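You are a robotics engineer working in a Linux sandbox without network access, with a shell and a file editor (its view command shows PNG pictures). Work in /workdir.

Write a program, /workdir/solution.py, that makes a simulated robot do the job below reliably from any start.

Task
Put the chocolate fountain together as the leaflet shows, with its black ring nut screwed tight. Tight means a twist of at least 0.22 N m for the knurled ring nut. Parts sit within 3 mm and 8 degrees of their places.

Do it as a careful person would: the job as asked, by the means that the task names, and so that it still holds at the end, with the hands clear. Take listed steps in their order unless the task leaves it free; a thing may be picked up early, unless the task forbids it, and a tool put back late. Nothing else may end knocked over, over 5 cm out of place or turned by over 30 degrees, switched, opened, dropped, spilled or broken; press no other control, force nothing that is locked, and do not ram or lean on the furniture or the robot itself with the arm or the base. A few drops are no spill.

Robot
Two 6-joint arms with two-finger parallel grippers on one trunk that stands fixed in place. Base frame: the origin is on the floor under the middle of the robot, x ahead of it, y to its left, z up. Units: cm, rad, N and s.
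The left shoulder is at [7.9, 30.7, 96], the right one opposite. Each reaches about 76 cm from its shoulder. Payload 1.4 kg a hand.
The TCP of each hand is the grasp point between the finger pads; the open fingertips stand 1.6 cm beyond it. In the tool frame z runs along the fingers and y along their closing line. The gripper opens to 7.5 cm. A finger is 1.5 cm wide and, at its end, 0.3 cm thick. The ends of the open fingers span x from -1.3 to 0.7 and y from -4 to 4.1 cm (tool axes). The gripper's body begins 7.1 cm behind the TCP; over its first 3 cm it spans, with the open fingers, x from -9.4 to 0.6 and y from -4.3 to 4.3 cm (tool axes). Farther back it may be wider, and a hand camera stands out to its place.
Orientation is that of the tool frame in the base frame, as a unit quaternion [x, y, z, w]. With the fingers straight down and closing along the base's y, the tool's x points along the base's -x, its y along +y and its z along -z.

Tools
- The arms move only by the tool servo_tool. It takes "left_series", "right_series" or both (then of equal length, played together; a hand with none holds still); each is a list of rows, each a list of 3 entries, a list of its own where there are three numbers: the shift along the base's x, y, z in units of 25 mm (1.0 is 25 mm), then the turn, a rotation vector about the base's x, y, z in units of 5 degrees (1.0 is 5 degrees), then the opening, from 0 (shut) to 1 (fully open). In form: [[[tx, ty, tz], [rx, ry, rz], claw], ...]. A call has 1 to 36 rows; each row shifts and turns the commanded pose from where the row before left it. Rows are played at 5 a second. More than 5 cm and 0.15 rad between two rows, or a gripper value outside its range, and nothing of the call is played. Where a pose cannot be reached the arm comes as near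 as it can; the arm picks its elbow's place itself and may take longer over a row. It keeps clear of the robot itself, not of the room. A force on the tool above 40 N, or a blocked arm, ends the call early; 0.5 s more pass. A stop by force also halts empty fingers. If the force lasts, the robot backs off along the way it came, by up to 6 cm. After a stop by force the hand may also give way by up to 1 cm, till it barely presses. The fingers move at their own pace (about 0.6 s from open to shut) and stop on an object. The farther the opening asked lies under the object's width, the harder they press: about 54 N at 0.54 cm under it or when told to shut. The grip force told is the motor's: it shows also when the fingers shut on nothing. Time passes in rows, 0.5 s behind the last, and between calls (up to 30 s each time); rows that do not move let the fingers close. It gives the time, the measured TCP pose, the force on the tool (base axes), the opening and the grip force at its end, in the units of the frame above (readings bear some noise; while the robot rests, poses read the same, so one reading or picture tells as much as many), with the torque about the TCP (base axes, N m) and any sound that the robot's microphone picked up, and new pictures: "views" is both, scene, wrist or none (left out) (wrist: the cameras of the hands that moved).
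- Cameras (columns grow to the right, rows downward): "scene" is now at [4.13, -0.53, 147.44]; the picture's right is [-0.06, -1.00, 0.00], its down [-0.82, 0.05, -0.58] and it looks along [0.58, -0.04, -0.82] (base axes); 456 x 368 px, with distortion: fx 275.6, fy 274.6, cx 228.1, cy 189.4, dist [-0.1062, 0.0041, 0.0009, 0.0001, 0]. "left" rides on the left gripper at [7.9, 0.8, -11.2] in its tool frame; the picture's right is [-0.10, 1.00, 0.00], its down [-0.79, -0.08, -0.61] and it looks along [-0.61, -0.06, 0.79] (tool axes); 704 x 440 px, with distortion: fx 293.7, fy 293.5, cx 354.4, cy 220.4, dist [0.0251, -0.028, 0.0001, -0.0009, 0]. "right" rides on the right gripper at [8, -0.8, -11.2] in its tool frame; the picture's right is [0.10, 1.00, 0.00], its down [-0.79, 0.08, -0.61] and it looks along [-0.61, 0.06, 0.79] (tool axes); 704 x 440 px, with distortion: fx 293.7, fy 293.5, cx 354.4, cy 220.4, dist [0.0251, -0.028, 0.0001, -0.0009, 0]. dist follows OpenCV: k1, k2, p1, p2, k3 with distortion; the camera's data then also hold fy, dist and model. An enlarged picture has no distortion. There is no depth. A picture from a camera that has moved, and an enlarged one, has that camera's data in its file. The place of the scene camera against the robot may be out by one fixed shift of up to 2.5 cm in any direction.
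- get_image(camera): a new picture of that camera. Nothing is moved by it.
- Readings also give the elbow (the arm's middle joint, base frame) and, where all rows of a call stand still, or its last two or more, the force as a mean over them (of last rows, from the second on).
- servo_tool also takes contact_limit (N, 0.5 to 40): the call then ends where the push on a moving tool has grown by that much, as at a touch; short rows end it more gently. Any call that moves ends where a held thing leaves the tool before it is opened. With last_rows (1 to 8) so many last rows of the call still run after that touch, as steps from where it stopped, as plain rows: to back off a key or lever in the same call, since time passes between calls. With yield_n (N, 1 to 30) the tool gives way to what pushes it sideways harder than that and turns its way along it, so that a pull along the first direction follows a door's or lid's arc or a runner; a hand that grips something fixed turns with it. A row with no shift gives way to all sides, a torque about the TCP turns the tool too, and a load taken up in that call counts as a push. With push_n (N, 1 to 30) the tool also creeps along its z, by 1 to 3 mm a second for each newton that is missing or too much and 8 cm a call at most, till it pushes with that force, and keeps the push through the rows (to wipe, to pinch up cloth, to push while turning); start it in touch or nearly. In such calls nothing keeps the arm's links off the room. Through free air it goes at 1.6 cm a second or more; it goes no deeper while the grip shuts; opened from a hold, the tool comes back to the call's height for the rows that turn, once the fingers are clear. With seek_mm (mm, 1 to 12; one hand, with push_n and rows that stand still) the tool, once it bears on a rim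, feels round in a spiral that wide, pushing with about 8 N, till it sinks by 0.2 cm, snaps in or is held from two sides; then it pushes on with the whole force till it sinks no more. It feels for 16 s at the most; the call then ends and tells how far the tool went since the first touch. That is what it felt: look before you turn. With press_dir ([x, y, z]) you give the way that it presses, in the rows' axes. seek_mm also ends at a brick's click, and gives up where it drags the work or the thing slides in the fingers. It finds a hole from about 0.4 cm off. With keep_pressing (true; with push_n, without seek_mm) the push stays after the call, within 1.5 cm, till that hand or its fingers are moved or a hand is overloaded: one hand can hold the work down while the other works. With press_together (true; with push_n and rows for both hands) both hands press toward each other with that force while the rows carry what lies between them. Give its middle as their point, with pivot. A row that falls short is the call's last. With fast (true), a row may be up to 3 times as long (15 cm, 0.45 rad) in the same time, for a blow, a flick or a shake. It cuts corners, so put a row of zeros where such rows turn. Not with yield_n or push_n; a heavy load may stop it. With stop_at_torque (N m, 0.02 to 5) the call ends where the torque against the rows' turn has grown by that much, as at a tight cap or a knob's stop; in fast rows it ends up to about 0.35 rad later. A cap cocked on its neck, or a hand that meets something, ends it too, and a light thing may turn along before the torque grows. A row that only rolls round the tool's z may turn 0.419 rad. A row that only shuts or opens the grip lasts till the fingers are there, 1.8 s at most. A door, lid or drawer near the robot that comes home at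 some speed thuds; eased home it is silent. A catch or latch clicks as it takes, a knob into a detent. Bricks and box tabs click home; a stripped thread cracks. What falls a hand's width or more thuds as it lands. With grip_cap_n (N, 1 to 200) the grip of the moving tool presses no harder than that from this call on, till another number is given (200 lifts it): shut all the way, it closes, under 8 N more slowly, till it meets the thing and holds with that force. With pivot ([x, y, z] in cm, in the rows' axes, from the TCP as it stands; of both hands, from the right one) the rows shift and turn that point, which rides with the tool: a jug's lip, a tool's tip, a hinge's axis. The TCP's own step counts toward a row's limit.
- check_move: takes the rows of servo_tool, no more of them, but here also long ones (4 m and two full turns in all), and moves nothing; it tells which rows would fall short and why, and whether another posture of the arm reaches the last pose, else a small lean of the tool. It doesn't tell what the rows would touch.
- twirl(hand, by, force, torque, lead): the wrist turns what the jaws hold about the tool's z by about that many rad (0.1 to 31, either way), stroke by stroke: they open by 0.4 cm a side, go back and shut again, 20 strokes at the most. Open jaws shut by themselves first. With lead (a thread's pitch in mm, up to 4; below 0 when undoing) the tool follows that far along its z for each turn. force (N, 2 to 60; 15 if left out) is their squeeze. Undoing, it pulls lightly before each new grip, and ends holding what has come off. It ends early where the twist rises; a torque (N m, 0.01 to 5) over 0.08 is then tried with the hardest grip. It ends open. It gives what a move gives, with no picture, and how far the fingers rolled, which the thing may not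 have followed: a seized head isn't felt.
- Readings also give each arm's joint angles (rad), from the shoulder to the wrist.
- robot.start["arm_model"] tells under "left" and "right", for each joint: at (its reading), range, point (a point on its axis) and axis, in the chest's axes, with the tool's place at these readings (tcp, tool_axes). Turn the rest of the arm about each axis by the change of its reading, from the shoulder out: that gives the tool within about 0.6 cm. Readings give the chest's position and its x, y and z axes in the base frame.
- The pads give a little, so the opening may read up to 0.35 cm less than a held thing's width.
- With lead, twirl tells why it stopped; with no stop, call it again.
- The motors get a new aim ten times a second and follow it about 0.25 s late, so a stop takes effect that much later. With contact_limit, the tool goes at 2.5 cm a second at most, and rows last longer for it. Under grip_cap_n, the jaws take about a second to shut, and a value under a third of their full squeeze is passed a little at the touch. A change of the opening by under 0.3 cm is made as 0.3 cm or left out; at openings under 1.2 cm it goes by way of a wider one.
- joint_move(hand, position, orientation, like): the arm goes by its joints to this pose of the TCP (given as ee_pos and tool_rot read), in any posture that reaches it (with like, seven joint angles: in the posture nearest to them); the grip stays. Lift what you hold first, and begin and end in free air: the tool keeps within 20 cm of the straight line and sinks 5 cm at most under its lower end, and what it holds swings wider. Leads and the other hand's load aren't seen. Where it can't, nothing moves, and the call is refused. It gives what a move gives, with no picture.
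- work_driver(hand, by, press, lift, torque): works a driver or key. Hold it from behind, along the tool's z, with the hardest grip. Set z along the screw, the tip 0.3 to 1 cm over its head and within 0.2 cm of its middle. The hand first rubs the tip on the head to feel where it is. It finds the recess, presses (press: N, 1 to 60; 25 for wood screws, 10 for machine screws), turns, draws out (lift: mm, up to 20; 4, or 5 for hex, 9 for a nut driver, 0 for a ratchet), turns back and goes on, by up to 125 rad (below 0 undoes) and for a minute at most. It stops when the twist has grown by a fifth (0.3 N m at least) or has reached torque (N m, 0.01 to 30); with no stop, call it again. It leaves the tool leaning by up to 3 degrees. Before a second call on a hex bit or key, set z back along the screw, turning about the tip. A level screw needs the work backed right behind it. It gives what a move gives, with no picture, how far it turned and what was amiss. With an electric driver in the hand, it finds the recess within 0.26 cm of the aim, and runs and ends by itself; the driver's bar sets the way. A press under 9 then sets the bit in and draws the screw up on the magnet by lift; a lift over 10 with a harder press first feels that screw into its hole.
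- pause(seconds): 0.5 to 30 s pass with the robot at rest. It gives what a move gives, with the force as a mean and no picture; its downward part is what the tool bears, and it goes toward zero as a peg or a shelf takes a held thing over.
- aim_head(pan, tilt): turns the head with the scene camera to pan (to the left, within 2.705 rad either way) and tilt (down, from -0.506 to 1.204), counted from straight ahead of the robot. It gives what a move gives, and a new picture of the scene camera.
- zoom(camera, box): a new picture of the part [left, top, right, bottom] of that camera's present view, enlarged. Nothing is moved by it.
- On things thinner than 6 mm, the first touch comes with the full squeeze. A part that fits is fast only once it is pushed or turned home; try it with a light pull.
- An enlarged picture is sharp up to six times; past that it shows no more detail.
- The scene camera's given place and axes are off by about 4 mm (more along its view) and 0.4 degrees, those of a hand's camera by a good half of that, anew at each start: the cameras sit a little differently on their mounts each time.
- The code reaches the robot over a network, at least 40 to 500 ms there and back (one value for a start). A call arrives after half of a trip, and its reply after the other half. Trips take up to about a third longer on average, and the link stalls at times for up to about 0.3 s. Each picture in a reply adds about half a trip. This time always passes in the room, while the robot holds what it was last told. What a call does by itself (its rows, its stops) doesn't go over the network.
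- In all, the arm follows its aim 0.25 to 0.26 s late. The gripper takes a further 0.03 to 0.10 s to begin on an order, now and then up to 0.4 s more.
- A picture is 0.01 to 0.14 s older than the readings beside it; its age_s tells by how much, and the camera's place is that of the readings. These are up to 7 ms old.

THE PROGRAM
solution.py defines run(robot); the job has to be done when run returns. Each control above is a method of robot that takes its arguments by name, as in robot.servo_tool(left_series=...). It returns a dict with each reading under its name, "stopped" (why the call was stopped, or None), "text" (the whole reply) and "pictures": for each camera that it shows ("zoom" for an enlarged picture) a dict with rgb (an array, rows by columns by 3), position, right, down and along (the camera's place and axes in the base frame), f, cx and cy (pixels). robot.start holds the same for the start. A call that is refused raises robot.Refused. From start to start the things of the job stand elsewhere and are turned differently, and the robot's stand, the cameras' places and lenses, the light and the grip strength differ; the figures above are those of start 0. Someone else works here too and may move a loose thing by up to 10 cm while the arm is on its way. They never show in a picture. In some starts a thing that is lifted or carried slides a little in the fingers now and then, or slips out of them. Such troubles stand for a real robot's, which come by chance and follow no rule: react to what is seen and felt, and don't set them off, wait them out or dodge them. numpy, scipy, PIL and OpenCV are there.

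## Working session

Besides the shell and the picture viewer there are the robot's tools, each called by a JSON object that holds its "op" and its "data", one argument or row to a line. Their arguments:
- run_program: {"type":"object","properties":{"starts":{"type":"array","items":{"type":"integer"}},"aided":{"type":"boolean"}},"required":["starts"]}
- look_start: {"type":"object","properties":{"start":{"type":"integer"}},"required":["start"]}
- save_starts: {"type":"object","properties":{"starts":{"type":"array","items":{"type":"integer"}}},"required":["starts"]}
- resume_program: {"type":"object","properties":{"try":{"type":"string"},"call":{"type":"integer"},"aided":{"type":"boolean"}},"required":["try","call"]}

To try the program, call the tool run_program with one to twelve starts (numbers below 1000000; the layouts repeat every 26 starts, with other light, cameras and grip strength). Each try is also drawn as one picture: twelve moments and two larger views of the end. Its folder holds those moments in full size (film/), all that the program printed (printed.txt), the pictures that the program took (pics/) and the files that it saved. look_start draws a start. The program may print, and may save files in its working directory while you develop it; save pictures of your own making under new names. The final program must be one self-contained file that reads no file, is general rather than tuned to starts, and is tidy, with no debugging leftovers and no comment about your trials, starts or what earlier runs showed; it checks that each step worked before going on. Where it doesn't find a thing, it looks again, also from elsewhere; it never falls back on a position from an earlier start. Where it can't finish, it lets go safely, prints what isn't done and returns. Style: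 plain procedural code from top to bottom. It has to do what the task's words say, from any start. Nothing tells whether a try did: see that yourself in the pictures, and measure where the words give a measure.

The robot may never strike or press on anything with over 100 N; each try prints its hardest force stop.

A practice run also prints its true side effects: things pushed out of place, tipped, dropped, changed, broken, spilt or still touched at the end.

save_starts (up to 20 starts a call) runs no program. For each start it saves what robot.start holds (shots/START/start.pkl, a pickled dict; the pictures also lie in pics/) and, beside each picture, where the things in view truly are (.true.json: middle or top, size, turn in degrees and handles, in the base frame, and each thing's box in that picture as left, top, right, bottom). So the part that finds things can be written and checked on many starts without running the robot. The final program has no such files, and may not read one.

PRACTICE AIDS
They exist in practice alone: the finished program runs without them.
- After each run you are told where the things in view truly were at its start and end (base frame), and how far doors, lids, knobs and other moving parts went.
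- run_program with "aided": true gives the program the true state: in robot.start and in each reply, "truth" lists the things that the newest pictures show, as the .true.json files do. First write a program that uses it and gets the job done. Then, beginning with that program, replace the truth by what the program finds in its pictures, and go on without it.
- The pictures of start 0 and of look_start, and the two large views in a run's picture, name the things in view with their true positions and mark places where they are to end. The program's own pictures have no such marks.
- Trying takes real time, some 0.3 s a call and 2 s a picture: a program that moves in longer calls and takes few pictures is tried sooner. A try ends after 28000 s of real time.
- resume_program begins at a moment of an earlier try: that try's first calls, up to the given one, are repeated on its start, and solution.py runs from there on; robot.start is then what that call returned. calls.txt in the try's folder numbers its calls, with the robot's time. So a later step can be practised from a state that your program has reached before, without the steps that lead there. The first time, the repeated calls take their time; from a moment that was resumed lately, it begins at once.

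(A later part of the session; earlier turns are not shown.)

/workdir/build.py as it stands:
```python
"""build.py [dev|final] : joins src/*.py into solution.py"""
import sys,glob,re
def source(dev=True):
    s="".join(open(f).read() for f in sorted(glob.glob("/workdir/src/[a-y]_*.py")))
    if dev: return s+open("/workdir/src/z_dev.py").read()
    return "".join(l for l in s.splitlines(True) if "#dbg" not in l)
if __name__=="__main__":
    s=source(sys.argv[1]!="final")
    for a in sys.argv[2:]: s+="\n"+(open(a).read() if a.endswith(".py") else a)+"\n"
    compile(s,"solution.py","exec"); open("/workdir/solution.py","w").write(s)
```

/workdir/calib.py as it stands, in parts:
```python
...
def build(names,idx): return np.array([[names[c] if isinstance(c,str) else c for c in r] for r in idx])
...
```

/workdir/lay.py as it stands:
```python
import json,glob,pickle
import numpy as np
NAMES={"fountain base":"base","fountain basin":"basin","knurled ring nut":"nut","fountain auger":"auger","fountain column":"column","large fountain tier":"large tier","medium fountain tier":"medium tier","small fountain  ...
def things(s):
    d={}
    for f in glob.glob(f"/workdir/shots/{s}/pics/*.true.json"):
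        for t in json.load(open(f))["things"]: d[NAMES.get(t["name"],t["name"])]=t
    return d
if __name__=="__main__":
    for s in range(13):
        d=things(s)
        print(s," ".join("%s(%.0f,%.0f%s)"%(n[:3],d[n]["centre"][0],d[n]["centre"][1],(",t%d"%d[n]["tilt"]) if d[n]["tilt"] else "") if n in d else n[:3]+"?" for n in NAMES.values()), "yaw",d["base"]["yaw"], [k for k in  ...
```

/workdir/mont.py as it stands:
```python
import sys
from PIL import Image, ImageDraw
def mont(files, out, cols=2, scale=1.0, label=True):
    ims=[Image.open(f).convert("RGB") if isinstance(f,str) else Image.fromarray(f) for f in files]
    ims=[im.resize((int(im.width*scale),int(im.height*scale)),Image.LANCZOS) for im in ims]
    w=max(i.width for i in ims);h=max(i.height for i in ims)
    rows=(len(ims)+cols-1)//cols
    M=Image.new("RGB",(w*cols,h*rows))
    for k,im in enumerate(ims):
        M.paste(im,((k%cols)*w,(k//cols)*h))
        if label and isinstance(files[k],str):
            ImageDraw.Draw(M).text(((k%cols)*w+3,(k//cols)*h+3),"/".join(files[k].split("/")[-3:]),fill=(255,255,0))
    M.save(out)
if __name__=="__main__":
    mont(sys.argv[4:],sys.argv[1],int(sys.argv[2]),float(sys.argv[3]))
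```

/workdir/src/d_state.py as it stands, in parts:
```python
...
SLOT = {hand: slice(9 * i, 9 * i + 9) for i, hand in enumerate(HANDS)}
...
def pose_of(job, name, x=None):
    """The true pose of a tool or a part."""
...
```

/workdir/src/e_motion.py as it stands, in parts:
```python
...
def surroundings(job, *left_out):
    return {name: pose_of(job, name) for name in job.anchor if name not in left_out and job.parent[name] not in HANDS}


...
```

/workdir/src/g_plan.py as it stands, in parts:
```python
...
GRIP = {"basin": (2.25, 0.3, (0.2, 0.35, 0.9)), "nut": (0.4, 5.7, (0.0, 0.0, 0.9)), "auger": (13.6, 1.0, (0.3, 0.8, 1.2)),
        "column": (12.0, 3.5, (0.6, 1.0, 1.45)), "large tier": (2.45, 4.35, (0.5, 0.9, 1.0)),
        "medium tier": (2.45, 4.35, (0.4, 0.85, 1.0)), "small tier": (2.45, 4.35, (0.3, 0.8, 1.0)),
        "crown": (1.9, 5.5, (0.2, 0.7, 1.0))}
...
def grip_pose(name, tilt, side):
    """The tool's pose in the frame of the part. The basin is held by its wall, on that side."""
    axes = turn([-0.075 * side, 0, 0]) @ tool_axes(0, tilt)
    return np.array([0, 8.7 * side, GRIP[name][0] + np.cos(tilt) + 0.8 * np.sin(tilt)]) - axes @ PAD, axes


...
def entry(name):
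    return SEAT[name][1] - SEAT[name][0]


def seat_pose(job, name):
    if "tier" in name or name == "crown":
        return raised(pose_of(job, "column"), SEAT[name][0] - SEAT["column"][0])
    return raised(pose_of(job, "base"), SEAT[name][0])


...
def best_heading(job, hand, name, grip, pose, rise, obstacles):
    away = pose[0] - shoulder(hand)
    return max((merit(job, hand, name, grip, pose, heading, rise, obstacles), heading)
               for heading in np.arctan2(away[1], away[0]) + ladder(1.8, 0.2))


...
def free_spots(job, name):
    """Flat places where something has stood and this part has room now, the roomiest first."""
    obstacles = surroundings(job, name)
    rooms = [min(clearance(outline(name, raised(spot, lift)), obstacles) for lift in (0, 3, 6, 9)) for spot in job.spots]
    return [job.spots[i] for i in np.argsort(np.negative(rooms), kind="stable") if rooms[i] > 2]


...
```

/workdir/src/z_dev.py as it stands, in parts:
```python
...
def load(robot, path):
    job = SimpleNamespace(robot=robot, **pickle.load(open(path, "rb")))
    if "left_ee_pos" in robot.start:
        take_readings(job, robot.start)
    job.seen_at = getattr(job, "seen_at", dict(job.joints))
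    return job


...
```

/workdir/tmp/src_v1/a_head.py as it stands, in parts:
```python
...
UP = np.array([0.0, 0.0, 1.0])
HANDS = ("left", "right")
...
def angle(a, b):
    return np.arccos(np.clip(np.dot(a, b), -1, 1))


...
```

View /workdir/runs/024_start4/film.png

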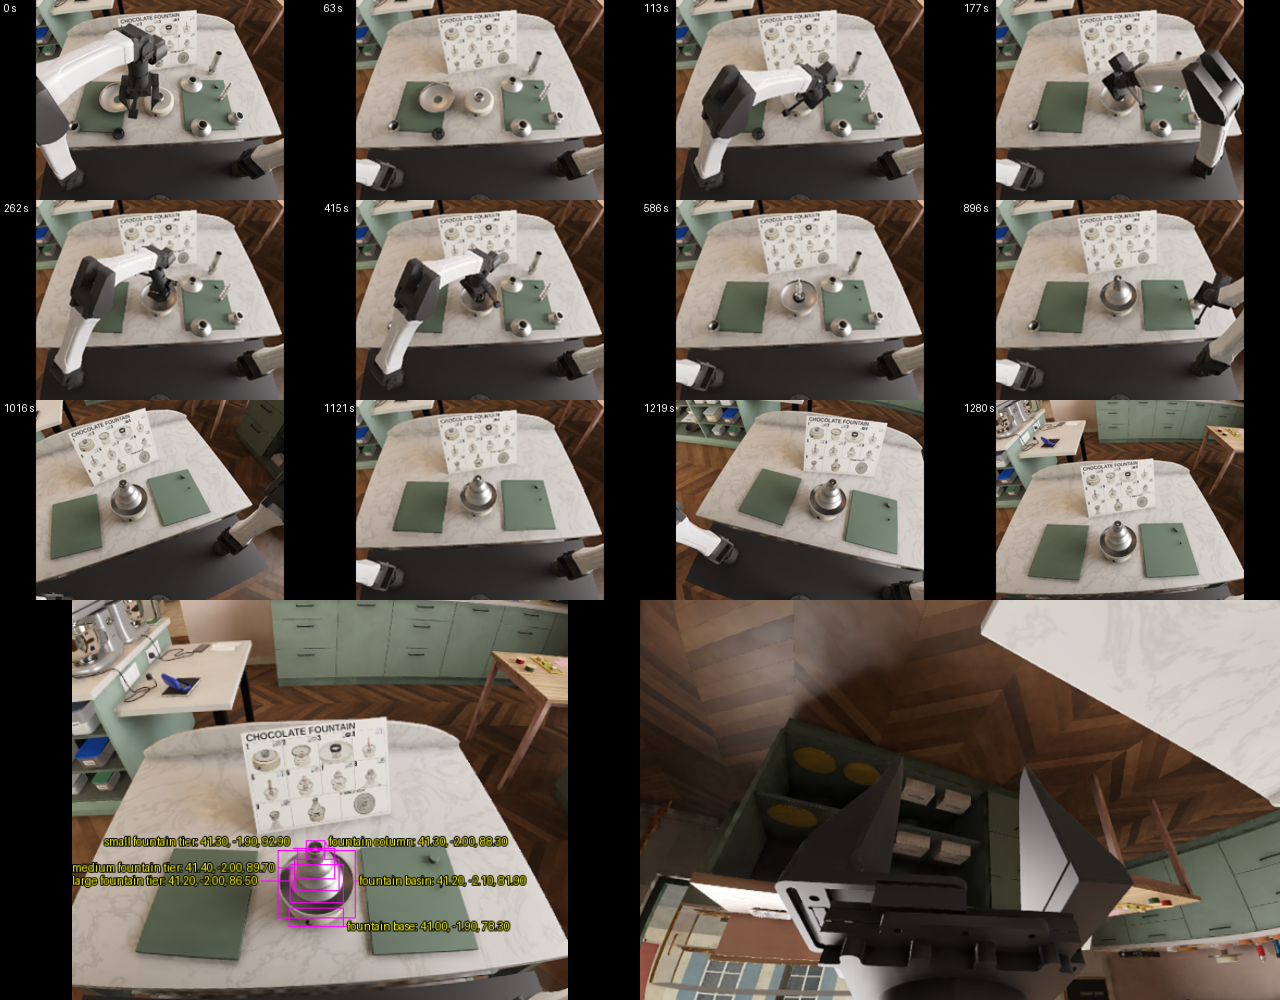

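```bash
cd /workdir && grep -n -B9 -A22 "held thing left" runs/024_start6/log.txt | cut -c1-170 | grep -v "REJECTED" | head -48; echo; grep -n -B9 -A30 "held thing left" runs/024_start7/log.txt | cut -c1-170 | grep -v "^[0-9]*-           " | head -40; grep -n "travel" runs/024_start4/log.txt | tail -12 | head -3; sed -n 1,3p runs/024_start4/calls.txt; awk '$0 ~ / 96[0-9]/' runs/024_start4/calls.txt | head
```

```text
28-           colum s0.44 n65 odd2.0 d0.42 0.2deg 
29-   68 travel right height 101 short -2.0 ends 6.0 6.0
30-   73 look 13 s: base s0.63 n588 odd0.3 d0.03 0.1deg 
31-   73 TAKE basin left tilt 0.33 heading -0.14 [52.8 33.  76.6]
32-   73 travel left height 90 short -2.0 ends 6.0 6.0
33-   79 look 14 l: basin s0.74 n423 odd0.8 d0.18 0.5deg 
35-   82 look 16 l: basin s0.69 n372 odd3.0 d2.85 0.1deg 
36-   90 grip 0.21 59.2
37:   91    move l 5 [-0.12  0.18 -0.45] [-0.1  0.5 -0.1] [0.4, -0.9, -0.6] stopped in row 5 (left hand): the held thing left the tool; the commanded pose is now the meas
38:   91    TEXT stopped in row 5 (left hand): the held thing left the tool; the commanded pose is now the measured one
39-   91 TROUBLE 
40-   93 travel left height 83 short 0.1 ends 2.6 6.0
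41-   98 look 17 s: base s0.64 n588 odd0.2 d0.01 0.1deg 
42-   98 look 18 s: basin s0.87 n511 odd2.7 d1.54 0.4deg 
43-   98 look 19 s: nut s0.49 n198 odd0.2 d0.11 0.3deg 
44-   98 look 20 s: auger s0.56 n281 odd0.4 d0.27 0.1deg 
45-   98 look 21 s: colum s0.62 n165 odd1.0 d0.64 0.1deg 
46-   98 look 22 s: large s0.61 n331 odd0.4 d0.23 0.0deg 
47-   98 look 23 s: mediu s0.67 n315 odd0.1 d0.08 0.0deg 
48-   98 look 24 s: small s0.45 n252 odd0.1 d0.07 0.0deg 
49-   98 look 25 s: crown s0.77 n203 odd0.3 d0.21 0.0deg 
50-   98 travel left height 99 short -2.0 ends 6.0 6.0
52-           basin s0.62 n104 odd0.6 d0.40 0.6deg 
57-  107 travel left height 99 short -2.0 ends 6.0 6.0
58-  113 look 27 s: base s0.64 n588 odd0.2 d0.02 0.0deg 
59-  113 TAKE basin left tilt 0.33 heading -0.17 [49.7 31.3 76.4]
60-  113 travel left height 90 short -2.0 ends 6.0 6.0

499-  792 look 137 s: small s0.60 n254 odd0.0 d0.00 0.0deg 
500-  792 look 138 s: crown s0.65 n138 odd0.1 d0.05 0.0deg 
501-  792 TAKE small tier left tilt 0.77 heading -0.86 [ 41.2 -11.2  76.7]
502-  792 travel left height 104 short -0.2 ends 6.0 6.0
503-  802 look 139 l: small s0.52 n402 odd1.7 d0.99 1.0deg 
504-  806 look 140 l: small s0.51 n494 odd1.5 d0.40 0.1deg 
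505-  811 grip 4.17 56.3
506:  813    move l 5 [-0.15  0.17 -0.93] [-0.   0.7  0.1] [1.8, -1.1, -0.4] stopped in row 5 (left hand): the held thing left the tool; the commanded pose is now the mea
507:  813    TEXT stopped in row 5 (left hand): the held thing left the tool; the commanded pose is now the measured one
508-  813 TROUBLE 
509-  816 travel left height 106 short -2.0 ends 5.2 6.0
510-  827 look 141 s: mediu s0.64 n223 odd0.3 d0.08 0.0deg 
516-  827 look 142 s: small s0.63 n258 odd2.6 d1.47 0.1deg 
517-  827 look 143 s: crown s0.65 n138 odd0.0 d0.02 0.0deg 
518-  827 travel left height 100 short -2.0 ends 6.0 6.0
519-  832 look 144 l: basin s0.76 n264 odd0.6 d1.34 1.2deg 
524-  832 travel left height 101 short -2.0 ends 6.0 6.0
525-  836 look 145 s: mediu s0.65 n222 odd0.4 d0.07 0.0deg 
531-  836 TAKE small tier left tilt 0.77 heading -0.86 [ 40.4 -10.3  76.4]
532-  836 travel left height 104 short 0.0 ends 6.0 6.0
533-  846 look 146 l: small s0.51 n400 odd2.3 d1.51 1.3deg 
534-  850 look 147 l: small s0.50 n492 odd1.2 d0.28 0.1deg 
535-  854 grip 4.13 55.5
536-  856 look 148 l: small s0.47 n414 odd0.5 d0.07 0.1deg 
537-  856 in hand [ 0.    0.07 -0.06] [ 0.  -0.1 -0. ]
546:  882 travel right height 111 short 0.4 ends 6.0 0.8
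554:  898 travel right height 106 short 0.0 ends 0.5 3.8
600:  941 travel right height 103 short -0.3 ends 2.8 6.0
1 5.4 s servo_tool
2 8.8 s servo_tool
3 8.9 s zoom
581 960.3 s servo_tool
582 961.9 s servo_tool
583 962.0 s zoom
584 964.6 s servo_tool
585 966.4 s servo_tool
586 969.6 s servo_tool
587 969.7 s zoom
```

```bash
cd /workdir && awk '/TAKE column/{f=1} f{print} /SEATED column/{if(f) exit}' runs/024_start7/log.txt | cut -c1-150 | grep -v "^           " | awk '/step/{n++; if(n%3) next} {print}' | head -60; echo; awk '/TAKE column/{f=1} f{print} /off/{if(f) exit}' runs/024_start6/log.txt | cut -c1-150 | grep -v "^           "; cat p1.py | head -30
```

```text
  549 TAKE column right tilt 1.45 heading 0.28 [ 65.3 -12.8  76.6]
  549 travel right height 96 short -2.0 ends 6.0 6.0
  557 look 95 r: colum s0.53 n247 odd0.8 d0.41 0.2deg 
  557 travel right height 91 short 0.1 ends 6.0 3.8
  561 look 96 r: colum s0.66 n156 odd1.7 d0.62 1.1deg 
  565 look 97 r: colum s0.67 n197 odd0.8 d0.18 0.3deg 
  569 grip 3.4 55.4
  570 look 98 r: colum s0.57 n122 odd4.6 d1.41 2.4deg 
  570 in hand [-0.82  0.06  0.15] [-1.   2.3 -0. ]
  570 carry merit 1.78 heading 0.86
  570 travel right height 107 short 0.3 ends 0.3 4.2
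  577 look 99 r: colum s0.37 n150 odd0.0 d0.55 1.6deg REJECTED
  577 look 100 r: colum s0.53 n119 odd3.0 d1.37 2.2deg 
  577 in hand [0.76 0.39 0.11] [ 1.5 -1.7  0. ]
  577 look 101 s: auger s0.40 n123 odd0.8 d0.05 0.2deg 
  577 look 102 r: colum s0.50 n179 odd0.8 d0.07 0.3deg 
  577 off [-0.49 -1.13 19.12]
  583 look 103 s: auger s0.40 n121 odd0.5 d0.04 0.2deg 
  583 look 104 r: colum s0.49 n178 odd0.3 d0.02 0.1deg 
  583 off [-0.06 -0.14 16.38]
  585    step [0.06, 0.08, 16.25] 0.2deg [2.52, 2.14, 0.29]
  589    step [-0.06, -0.01, 15.17] 0.0deg [1.78, 1.55, 0.26]
  592    step [0.03, 0.04, 14.35] 0.2deg [1.42, 2.08, 0.63]
  608    stepseek [-0.07, -0.09, 5.92] 0.4deg [0.13, 0.18, 0.16]
  610 pressed 0.64 at 13.24 sank [-2.24, -2.73, -1.24]
  613    step [-0.05, 0.01, 2.94] 0.1deg [0.1, 0.18, 0.47]
  616    step [-0.02, 0.03, 1.83] 0.2deg [0.06, 0.25, -0.06]
  620    step [-0.09, 0.05, 0.68] 0.4deg [0.76, 0.59, 0.13]
  624    step [0.0, 0.09, -0.06] 0.5deg [-2.02, -1.75, 1.71]
  626 pressed 0.86 at -0.06  [-0.17, 0.13, -0.22]
  629 look 105 r: colum s0.47 n158 odd0.7 d0.12 0.7deg 
  629 travel right height 132 short 1.0 ends 2.7 6.0
  642 look 106 s: base s0.53 n116 odd0.3 d0.02 0.0deg 
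  642 SEATED column [0.   0.02 0.17] 0.3 deg

  601 TAKE column right tilt 1.31 heading 0.03 [ 76.3 -27.6  74.8]
  601 travel right height 94 short -2.0 ends 6.0 6.0
  610 look 104 r: colum s0.48 n245 odd2.0 d1.09 0.9deg 
  610 travel right height 91 short 0.4 ends 6.0 6.0
  615 look 105 r: colum s0.46 n235 odd1.1 d0.34 0.4deg 
  618 look 106 r: colum s0.49 n193 odd0.8 d0.32 0.1deg 
  625 grip 3.43 60.1
  626 look 107 r: colum s0.35 n168 odd0.0 d0.53 0.6deg REJECTED
  626 look 108 r: colum s0.34 n158 odd1.4 d0.72 0.6deg 
  626 in hand [-0.68 -0.12 -0.36] [-0.4  0.5 -0. ]
  626 carry merit 1.84 heading 0.88
  626 travel right height 109 short 0.4 ends -1.4 4.2
  635 look 109 r: colum s0.47 n179 odd6.0 d1.06 2.4deg REJECTED
  635 look 110 r: colum s0.29 n162 odd0.5 d0.28 1.8deg 
  635 in hand [-0.12 -0.03 -0.03] [ 0.4 -1.7  0. ]
  635 look 111 s: auger s0.35 n130 odd0.6 d0.02 0.1deg 
  635 look 112 r: colum s0.30 n192 odd0.7 d0.04 0.3deg 
  635 off [ 0.71 -0.82 20.44]
import build,pickle,time,sys
exec(build.source())
from lay import things
def fake(s):
    st=pickle.load(open(f"shots/{s}/start.pkl","rb")); job=new_job(SimpleNamespace(start=st)); job.table=74
    for n,t in things(s).items():
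        if n in PROFILE:
            put(job,n,None,(np.array(t["centre"])-UP*t["size"][2]/2,np.eye(3)),doubt(.1,.1,.01,.01))
    return job
if __name__=="__main__":
  for s in range(13):
    job=fake(s); out=[]; t0=time.time()
    for n in SEAT:
        p=plan_grip(job,n,seat_pose(job,n),SEAT[n][1]-SEAT[n][0]+2)
        out.append("%s %s t%.2f %.1f/%.1f"%(n[:3],p[1][0],p[4][0],p[4][2],p[4][3]) if len(p)>1 else n[:3]+" NONE")
        put(job,n,"base",(SEAT[n][0]*UP,np.eye(3)),doubt(.1,.1,.01,.01))
    print(s,"|".join(out),round(time.time()-t0,1))
```

```bash
cd /workdir && python mont.py tmp/m.png 3 0.6 runs/024_start7/dbg/{097,098,099,100}.jpg runs/024_start6/dbg/{106,107,108,109,112}.jpg
```

```text
(no output)
```

View /workdir/tmp/m.png

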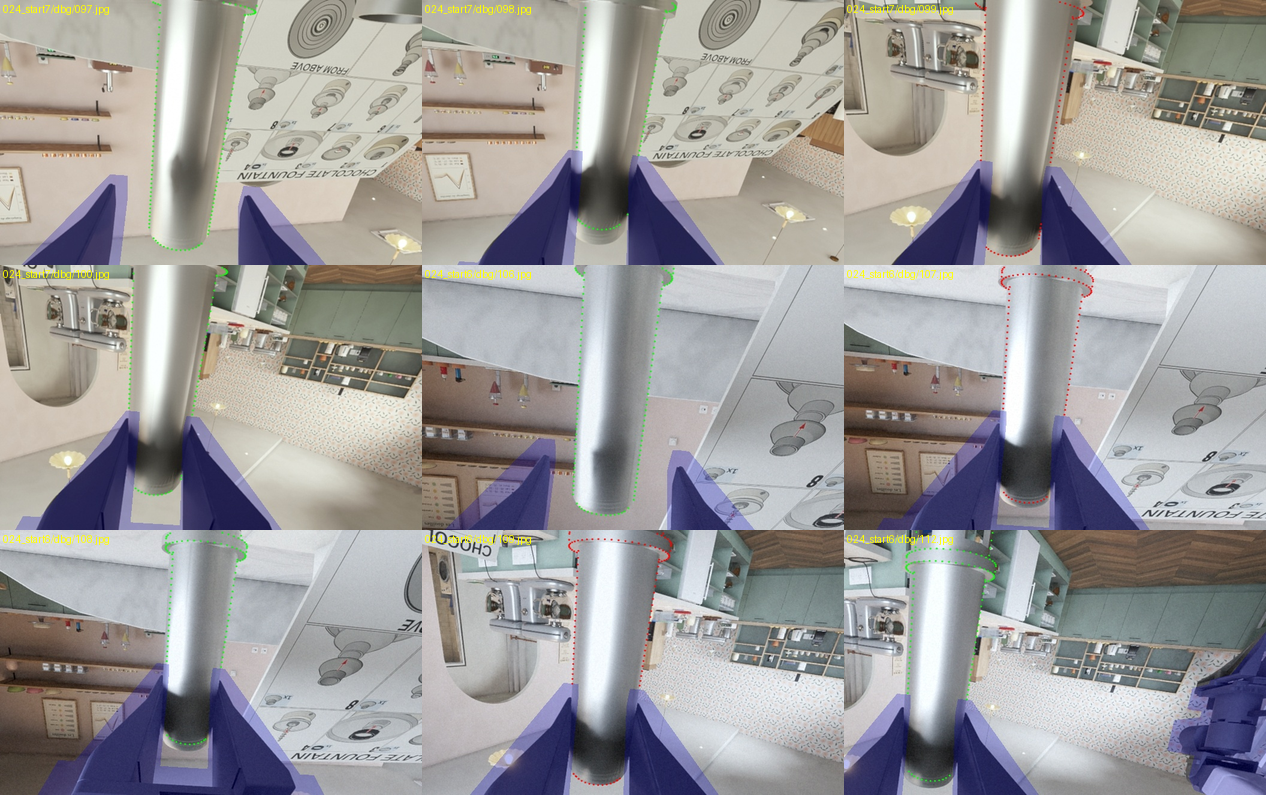

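```bash
cd /workdir && cat > p3.py <<'EOF'
import build,pickle,time,sys
exec(build.source())
job=SimpleNamespace(robot=None, **pickle.load(open(sys.argv[1],"rb")))
name=sys.argv[2]
pose,seat,rise=pose_of(job,name),seat_pose(job,name),entry(name)+2
print(np.round(pose[0],1),np.degrees(angle(pose[1][:,2],UP)),np.round(seat[0],1),len(job.spots), job.table)
ob=surroundings(job,name)
least,best,most=GRIP[name][2]
for hand in HANDS:
    print(hand,np.round(job.x[SLOT[hand]],2))
    for tilt in np.linspace(least,most+.3,9):
        g=grip_pose(name,tilt,0)
        print(hand,"%.2f"%tilt,np.round(best_heading(job,hand,name,g,pose,3,ob),2),np.round(best_heading(job,hand,name,g,seat,rise,ob),2))
print([np.round(s[0],1) for s in job.spots]); print([np.round(s[0],1) for s in free_spots(job,name)])
EOF
python p3.py runs/024_start5/job_9.pkl nut
```

```text
[26.6 36.5 76.9] 18.524291649627468 [35.4 16.6 81.8] 7 75.18156062070298
left [ 0.01 -0.    0.    0.01 -0.02  0.04 -0.71  0.36  1.27]
left 0.00 [-0.15  1.5 ] [ 1.5  -0.43]
left 0.15 [-0.16  1.5 ] [ 1.5  -0.43]
left 0.30 [-0.17 -1.5 ] [ 1.5  -0.43]
left 0.45 [-0.19  1.9 ] [ 1.5  -0.43]
left 0.60 [-1.02  1.7 ] [ 1.5  -0.63]
left 0.75 [-1.01  1.5 ] [ 1.45 -0.83]
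left 0.90 [-1.01 -0.7 ] [ 1.38 -1.23]
left 1.05 [-1.06  1.3 ] [ 1.28 -1.23]
left 1.20 [-1.05  1.1 ] [-0.06 -1.03]
right [ 0.01 -0.01 -0.   -0.02  0.01  0.02 -1.05  0.15  0.81]
right 0.00 [-2.25 -0.53] [-1.27  2.81]
right 0.15 [-2.35 -0.53] [-1.36  2.81]
right 0.30 [-2.05  1.27] [-1.12  1.01]
right 0.45 [-1.68  1.27] [1.15 1.01]
right 0.60 [-1.33  1.27] [1.5  1.01]
right 0.75 [-1.04  1.27] [1.5  1.01]
right 0.90 [-0.16  1.67] [1.5  1.01]
right 1.05 [-0.29  1.87] [1.49 0.81]
right 1.20 [-0.9   2.07] [-0.05  2.21]
[array([40.3, 16.6, 75.2]), array([37.8, 20.9, 75.2]), array([32.8, 20.9, 75.2]), array([30.3, 16.6, 75.2]), array([32.8, 12.3, 75.2]), array([37.8, 12.3, 75.2]), array([46. , 47. , 76.2])]
[array([46. , 47. , 76.2])]
```

View /workdir/runs/024_start5/film.png

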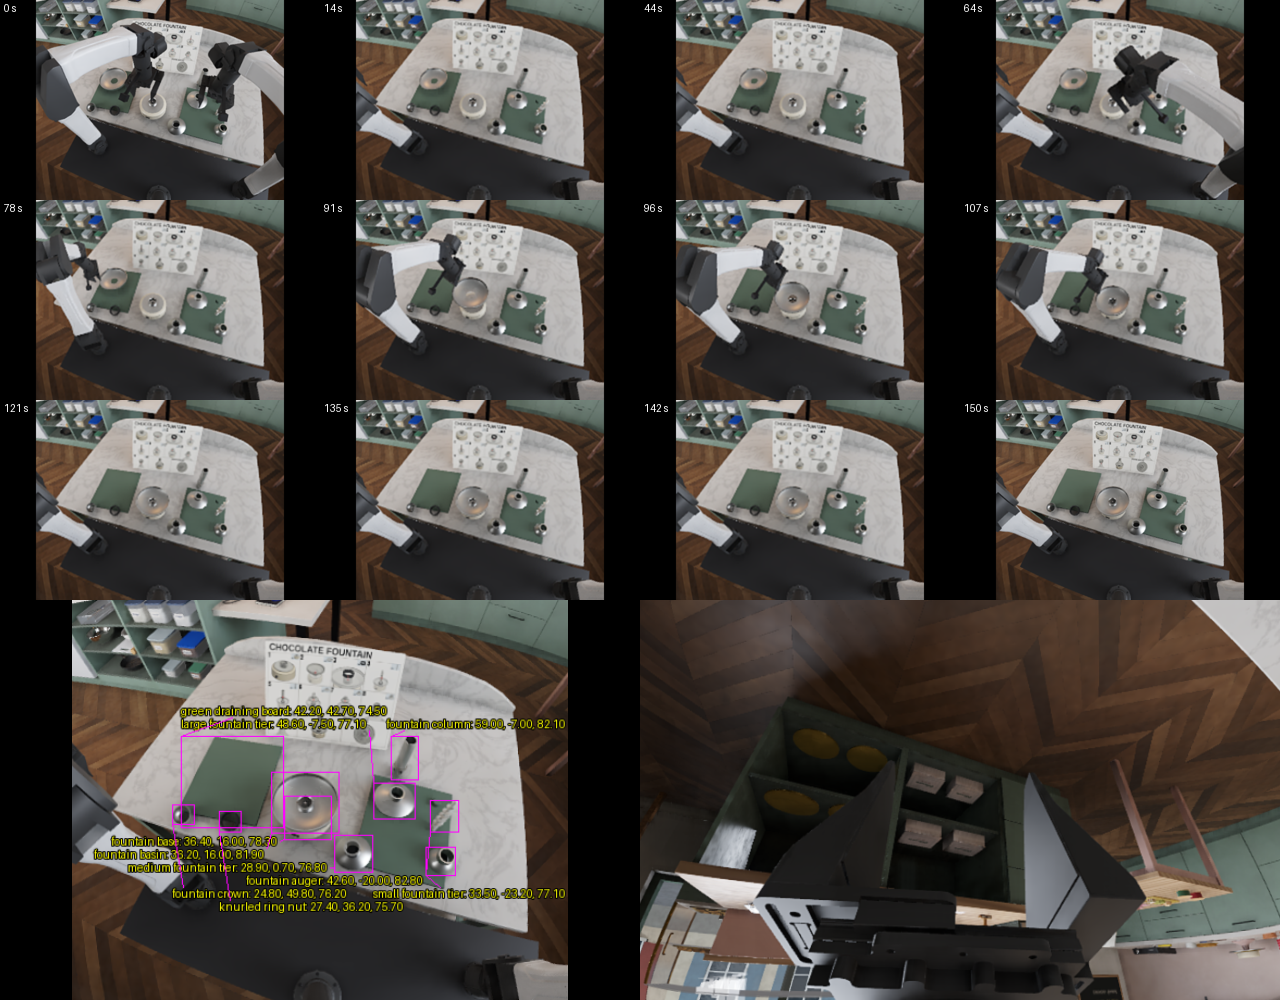

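```bash
cd /workdir && cp -r src tmp/src_024 && grep -n "upright(\|raised(\|vague(\|heading_of(grip" src/*.py | cut -c1-170; cat lay.py | head -20
```

```text
src/a_head.py:109:def upright(pose, heading):
src/f_find.py:49:def vague(name):
src/f_find.py:74:    matches = [locate(name, pose, best_view(views, on_axis(pose, HEIGHT[name] / 2)), {}, vague(name)) for pose in picked]
src/f_find.py:80:    put(job, name, None, pose, vague(name))
src/f_find.py:109:        put(job, "base", None, raised(pose, -rise), vague("base"))
src/f_find.py:113:        put(job, "base", None, last or pose, vague("base"))
src/f_find.py:159:        put(job, name, None, last[name], vague(name))
src/g_plan.py:29:def raised(pose, height):
src/g_plan.py:39:        return raised(pose_of(job, "column"), SEAT[name][0] - SEAT["column"][0])
src/g_plan.py:40:    return raised(pose_of(job, "base"), SEAT[name][0])
src/g_plan.py:45:    return compose(upright(pose, heading - heading_of(grip[1])), grip)
src/g_plan.py:91:    rooms = [min(clearance(outline(name, raised(spot, lift)), obstacles) for lift in (0, 3, 6, 9)) for spot in job.spots]
src/h_steps.py:119:    travel(job, hand, within_reach(job, hand, [tool_for(raised(goal, rise + gap), grip, heading) for gap in (4, 3, 2)]))
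src/h_steps.py:147:            centred = tool_for(raised(goal, height), invert(local_pose(job, name)), heading_of(tool[1]))
src/h_steps.py:180:    pose, grip, now = raised(goal, height), invert(local_pose(job, "auger")), heading
src/h_steps.py:219:        hover = raised(seat, min(height_over(job, name, seat), entry(name) + 2.5))
src/h_steps.py:250:        put(job, name, None, pose_of(job, name), vague(name))
src/h_steps.py:252:    off = twist_to(seat_pose(job, name), upright(pose_of(job, name), 0))
src/h_steps.py:271:    put(job, name, None, pose, vague(name))
src/h_steps.py:306:            settle(job, hand, tool_for(raised(pose_of(job, "base"), height), grip, heading), 0.15)
src/h_steps.py:314:    pose = raised(pose_of(job, "base"), local_pose(job, "nut")[0][2])
src/h_steps.py:325:    pose, push, twists = raised(pose_of(job, "base"), SEAT["nut"][0]), 0.0, [0.0]
src/h_steps.py:376:                put(job, name, None, (np.r_[pose_of(job, name)[0][:2], job.table], np.eye(3)), vague(name))
src/z_dev.py:24:    t = twist_to(goal, upright(pose_of(job, name), 0))
src/z_dev.py:44:    real = compose(upright((np.zeros(3), np.eye(3)), heading_of(grip[1]) - heading_of(real[1])), real)
import json,glob,pickle
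import numpy as np
NAMES={"fountain base":"base","fountain basin":"basin","knurled ring nut":"nut","fountain auger":"auger","fountain column":"column","large fountain tier":"large tier","medium fountain tier":"medium tier","small fountain tier":"small tier","fountain crown":"crown"}
def things(s):
    d={}
    for f in glob.glob(f"/workdir/shots/{s}/pics/*.true.json"):
        for t in json.load(open(f))["things"]: d[NAMES.get(t["name"],t["name"])]=t
    return d
if __name__=="__main__":
    for s in range(13):
        d=things(s)
        print(s," ".join("%s(%.0f,%.0f%s)"%(n[:3],d[n]["centre"][0],d[n]["centre"][1],(",t%d"%d[n]["tilt"]) if d[n]["tilt"] else "") if n in d else n[:3]+"?" for n in NAMES.values()), "yaw",d["base"]["yaw"], [k for k in d if k not in NAMES.values() and "green" not in k])
```

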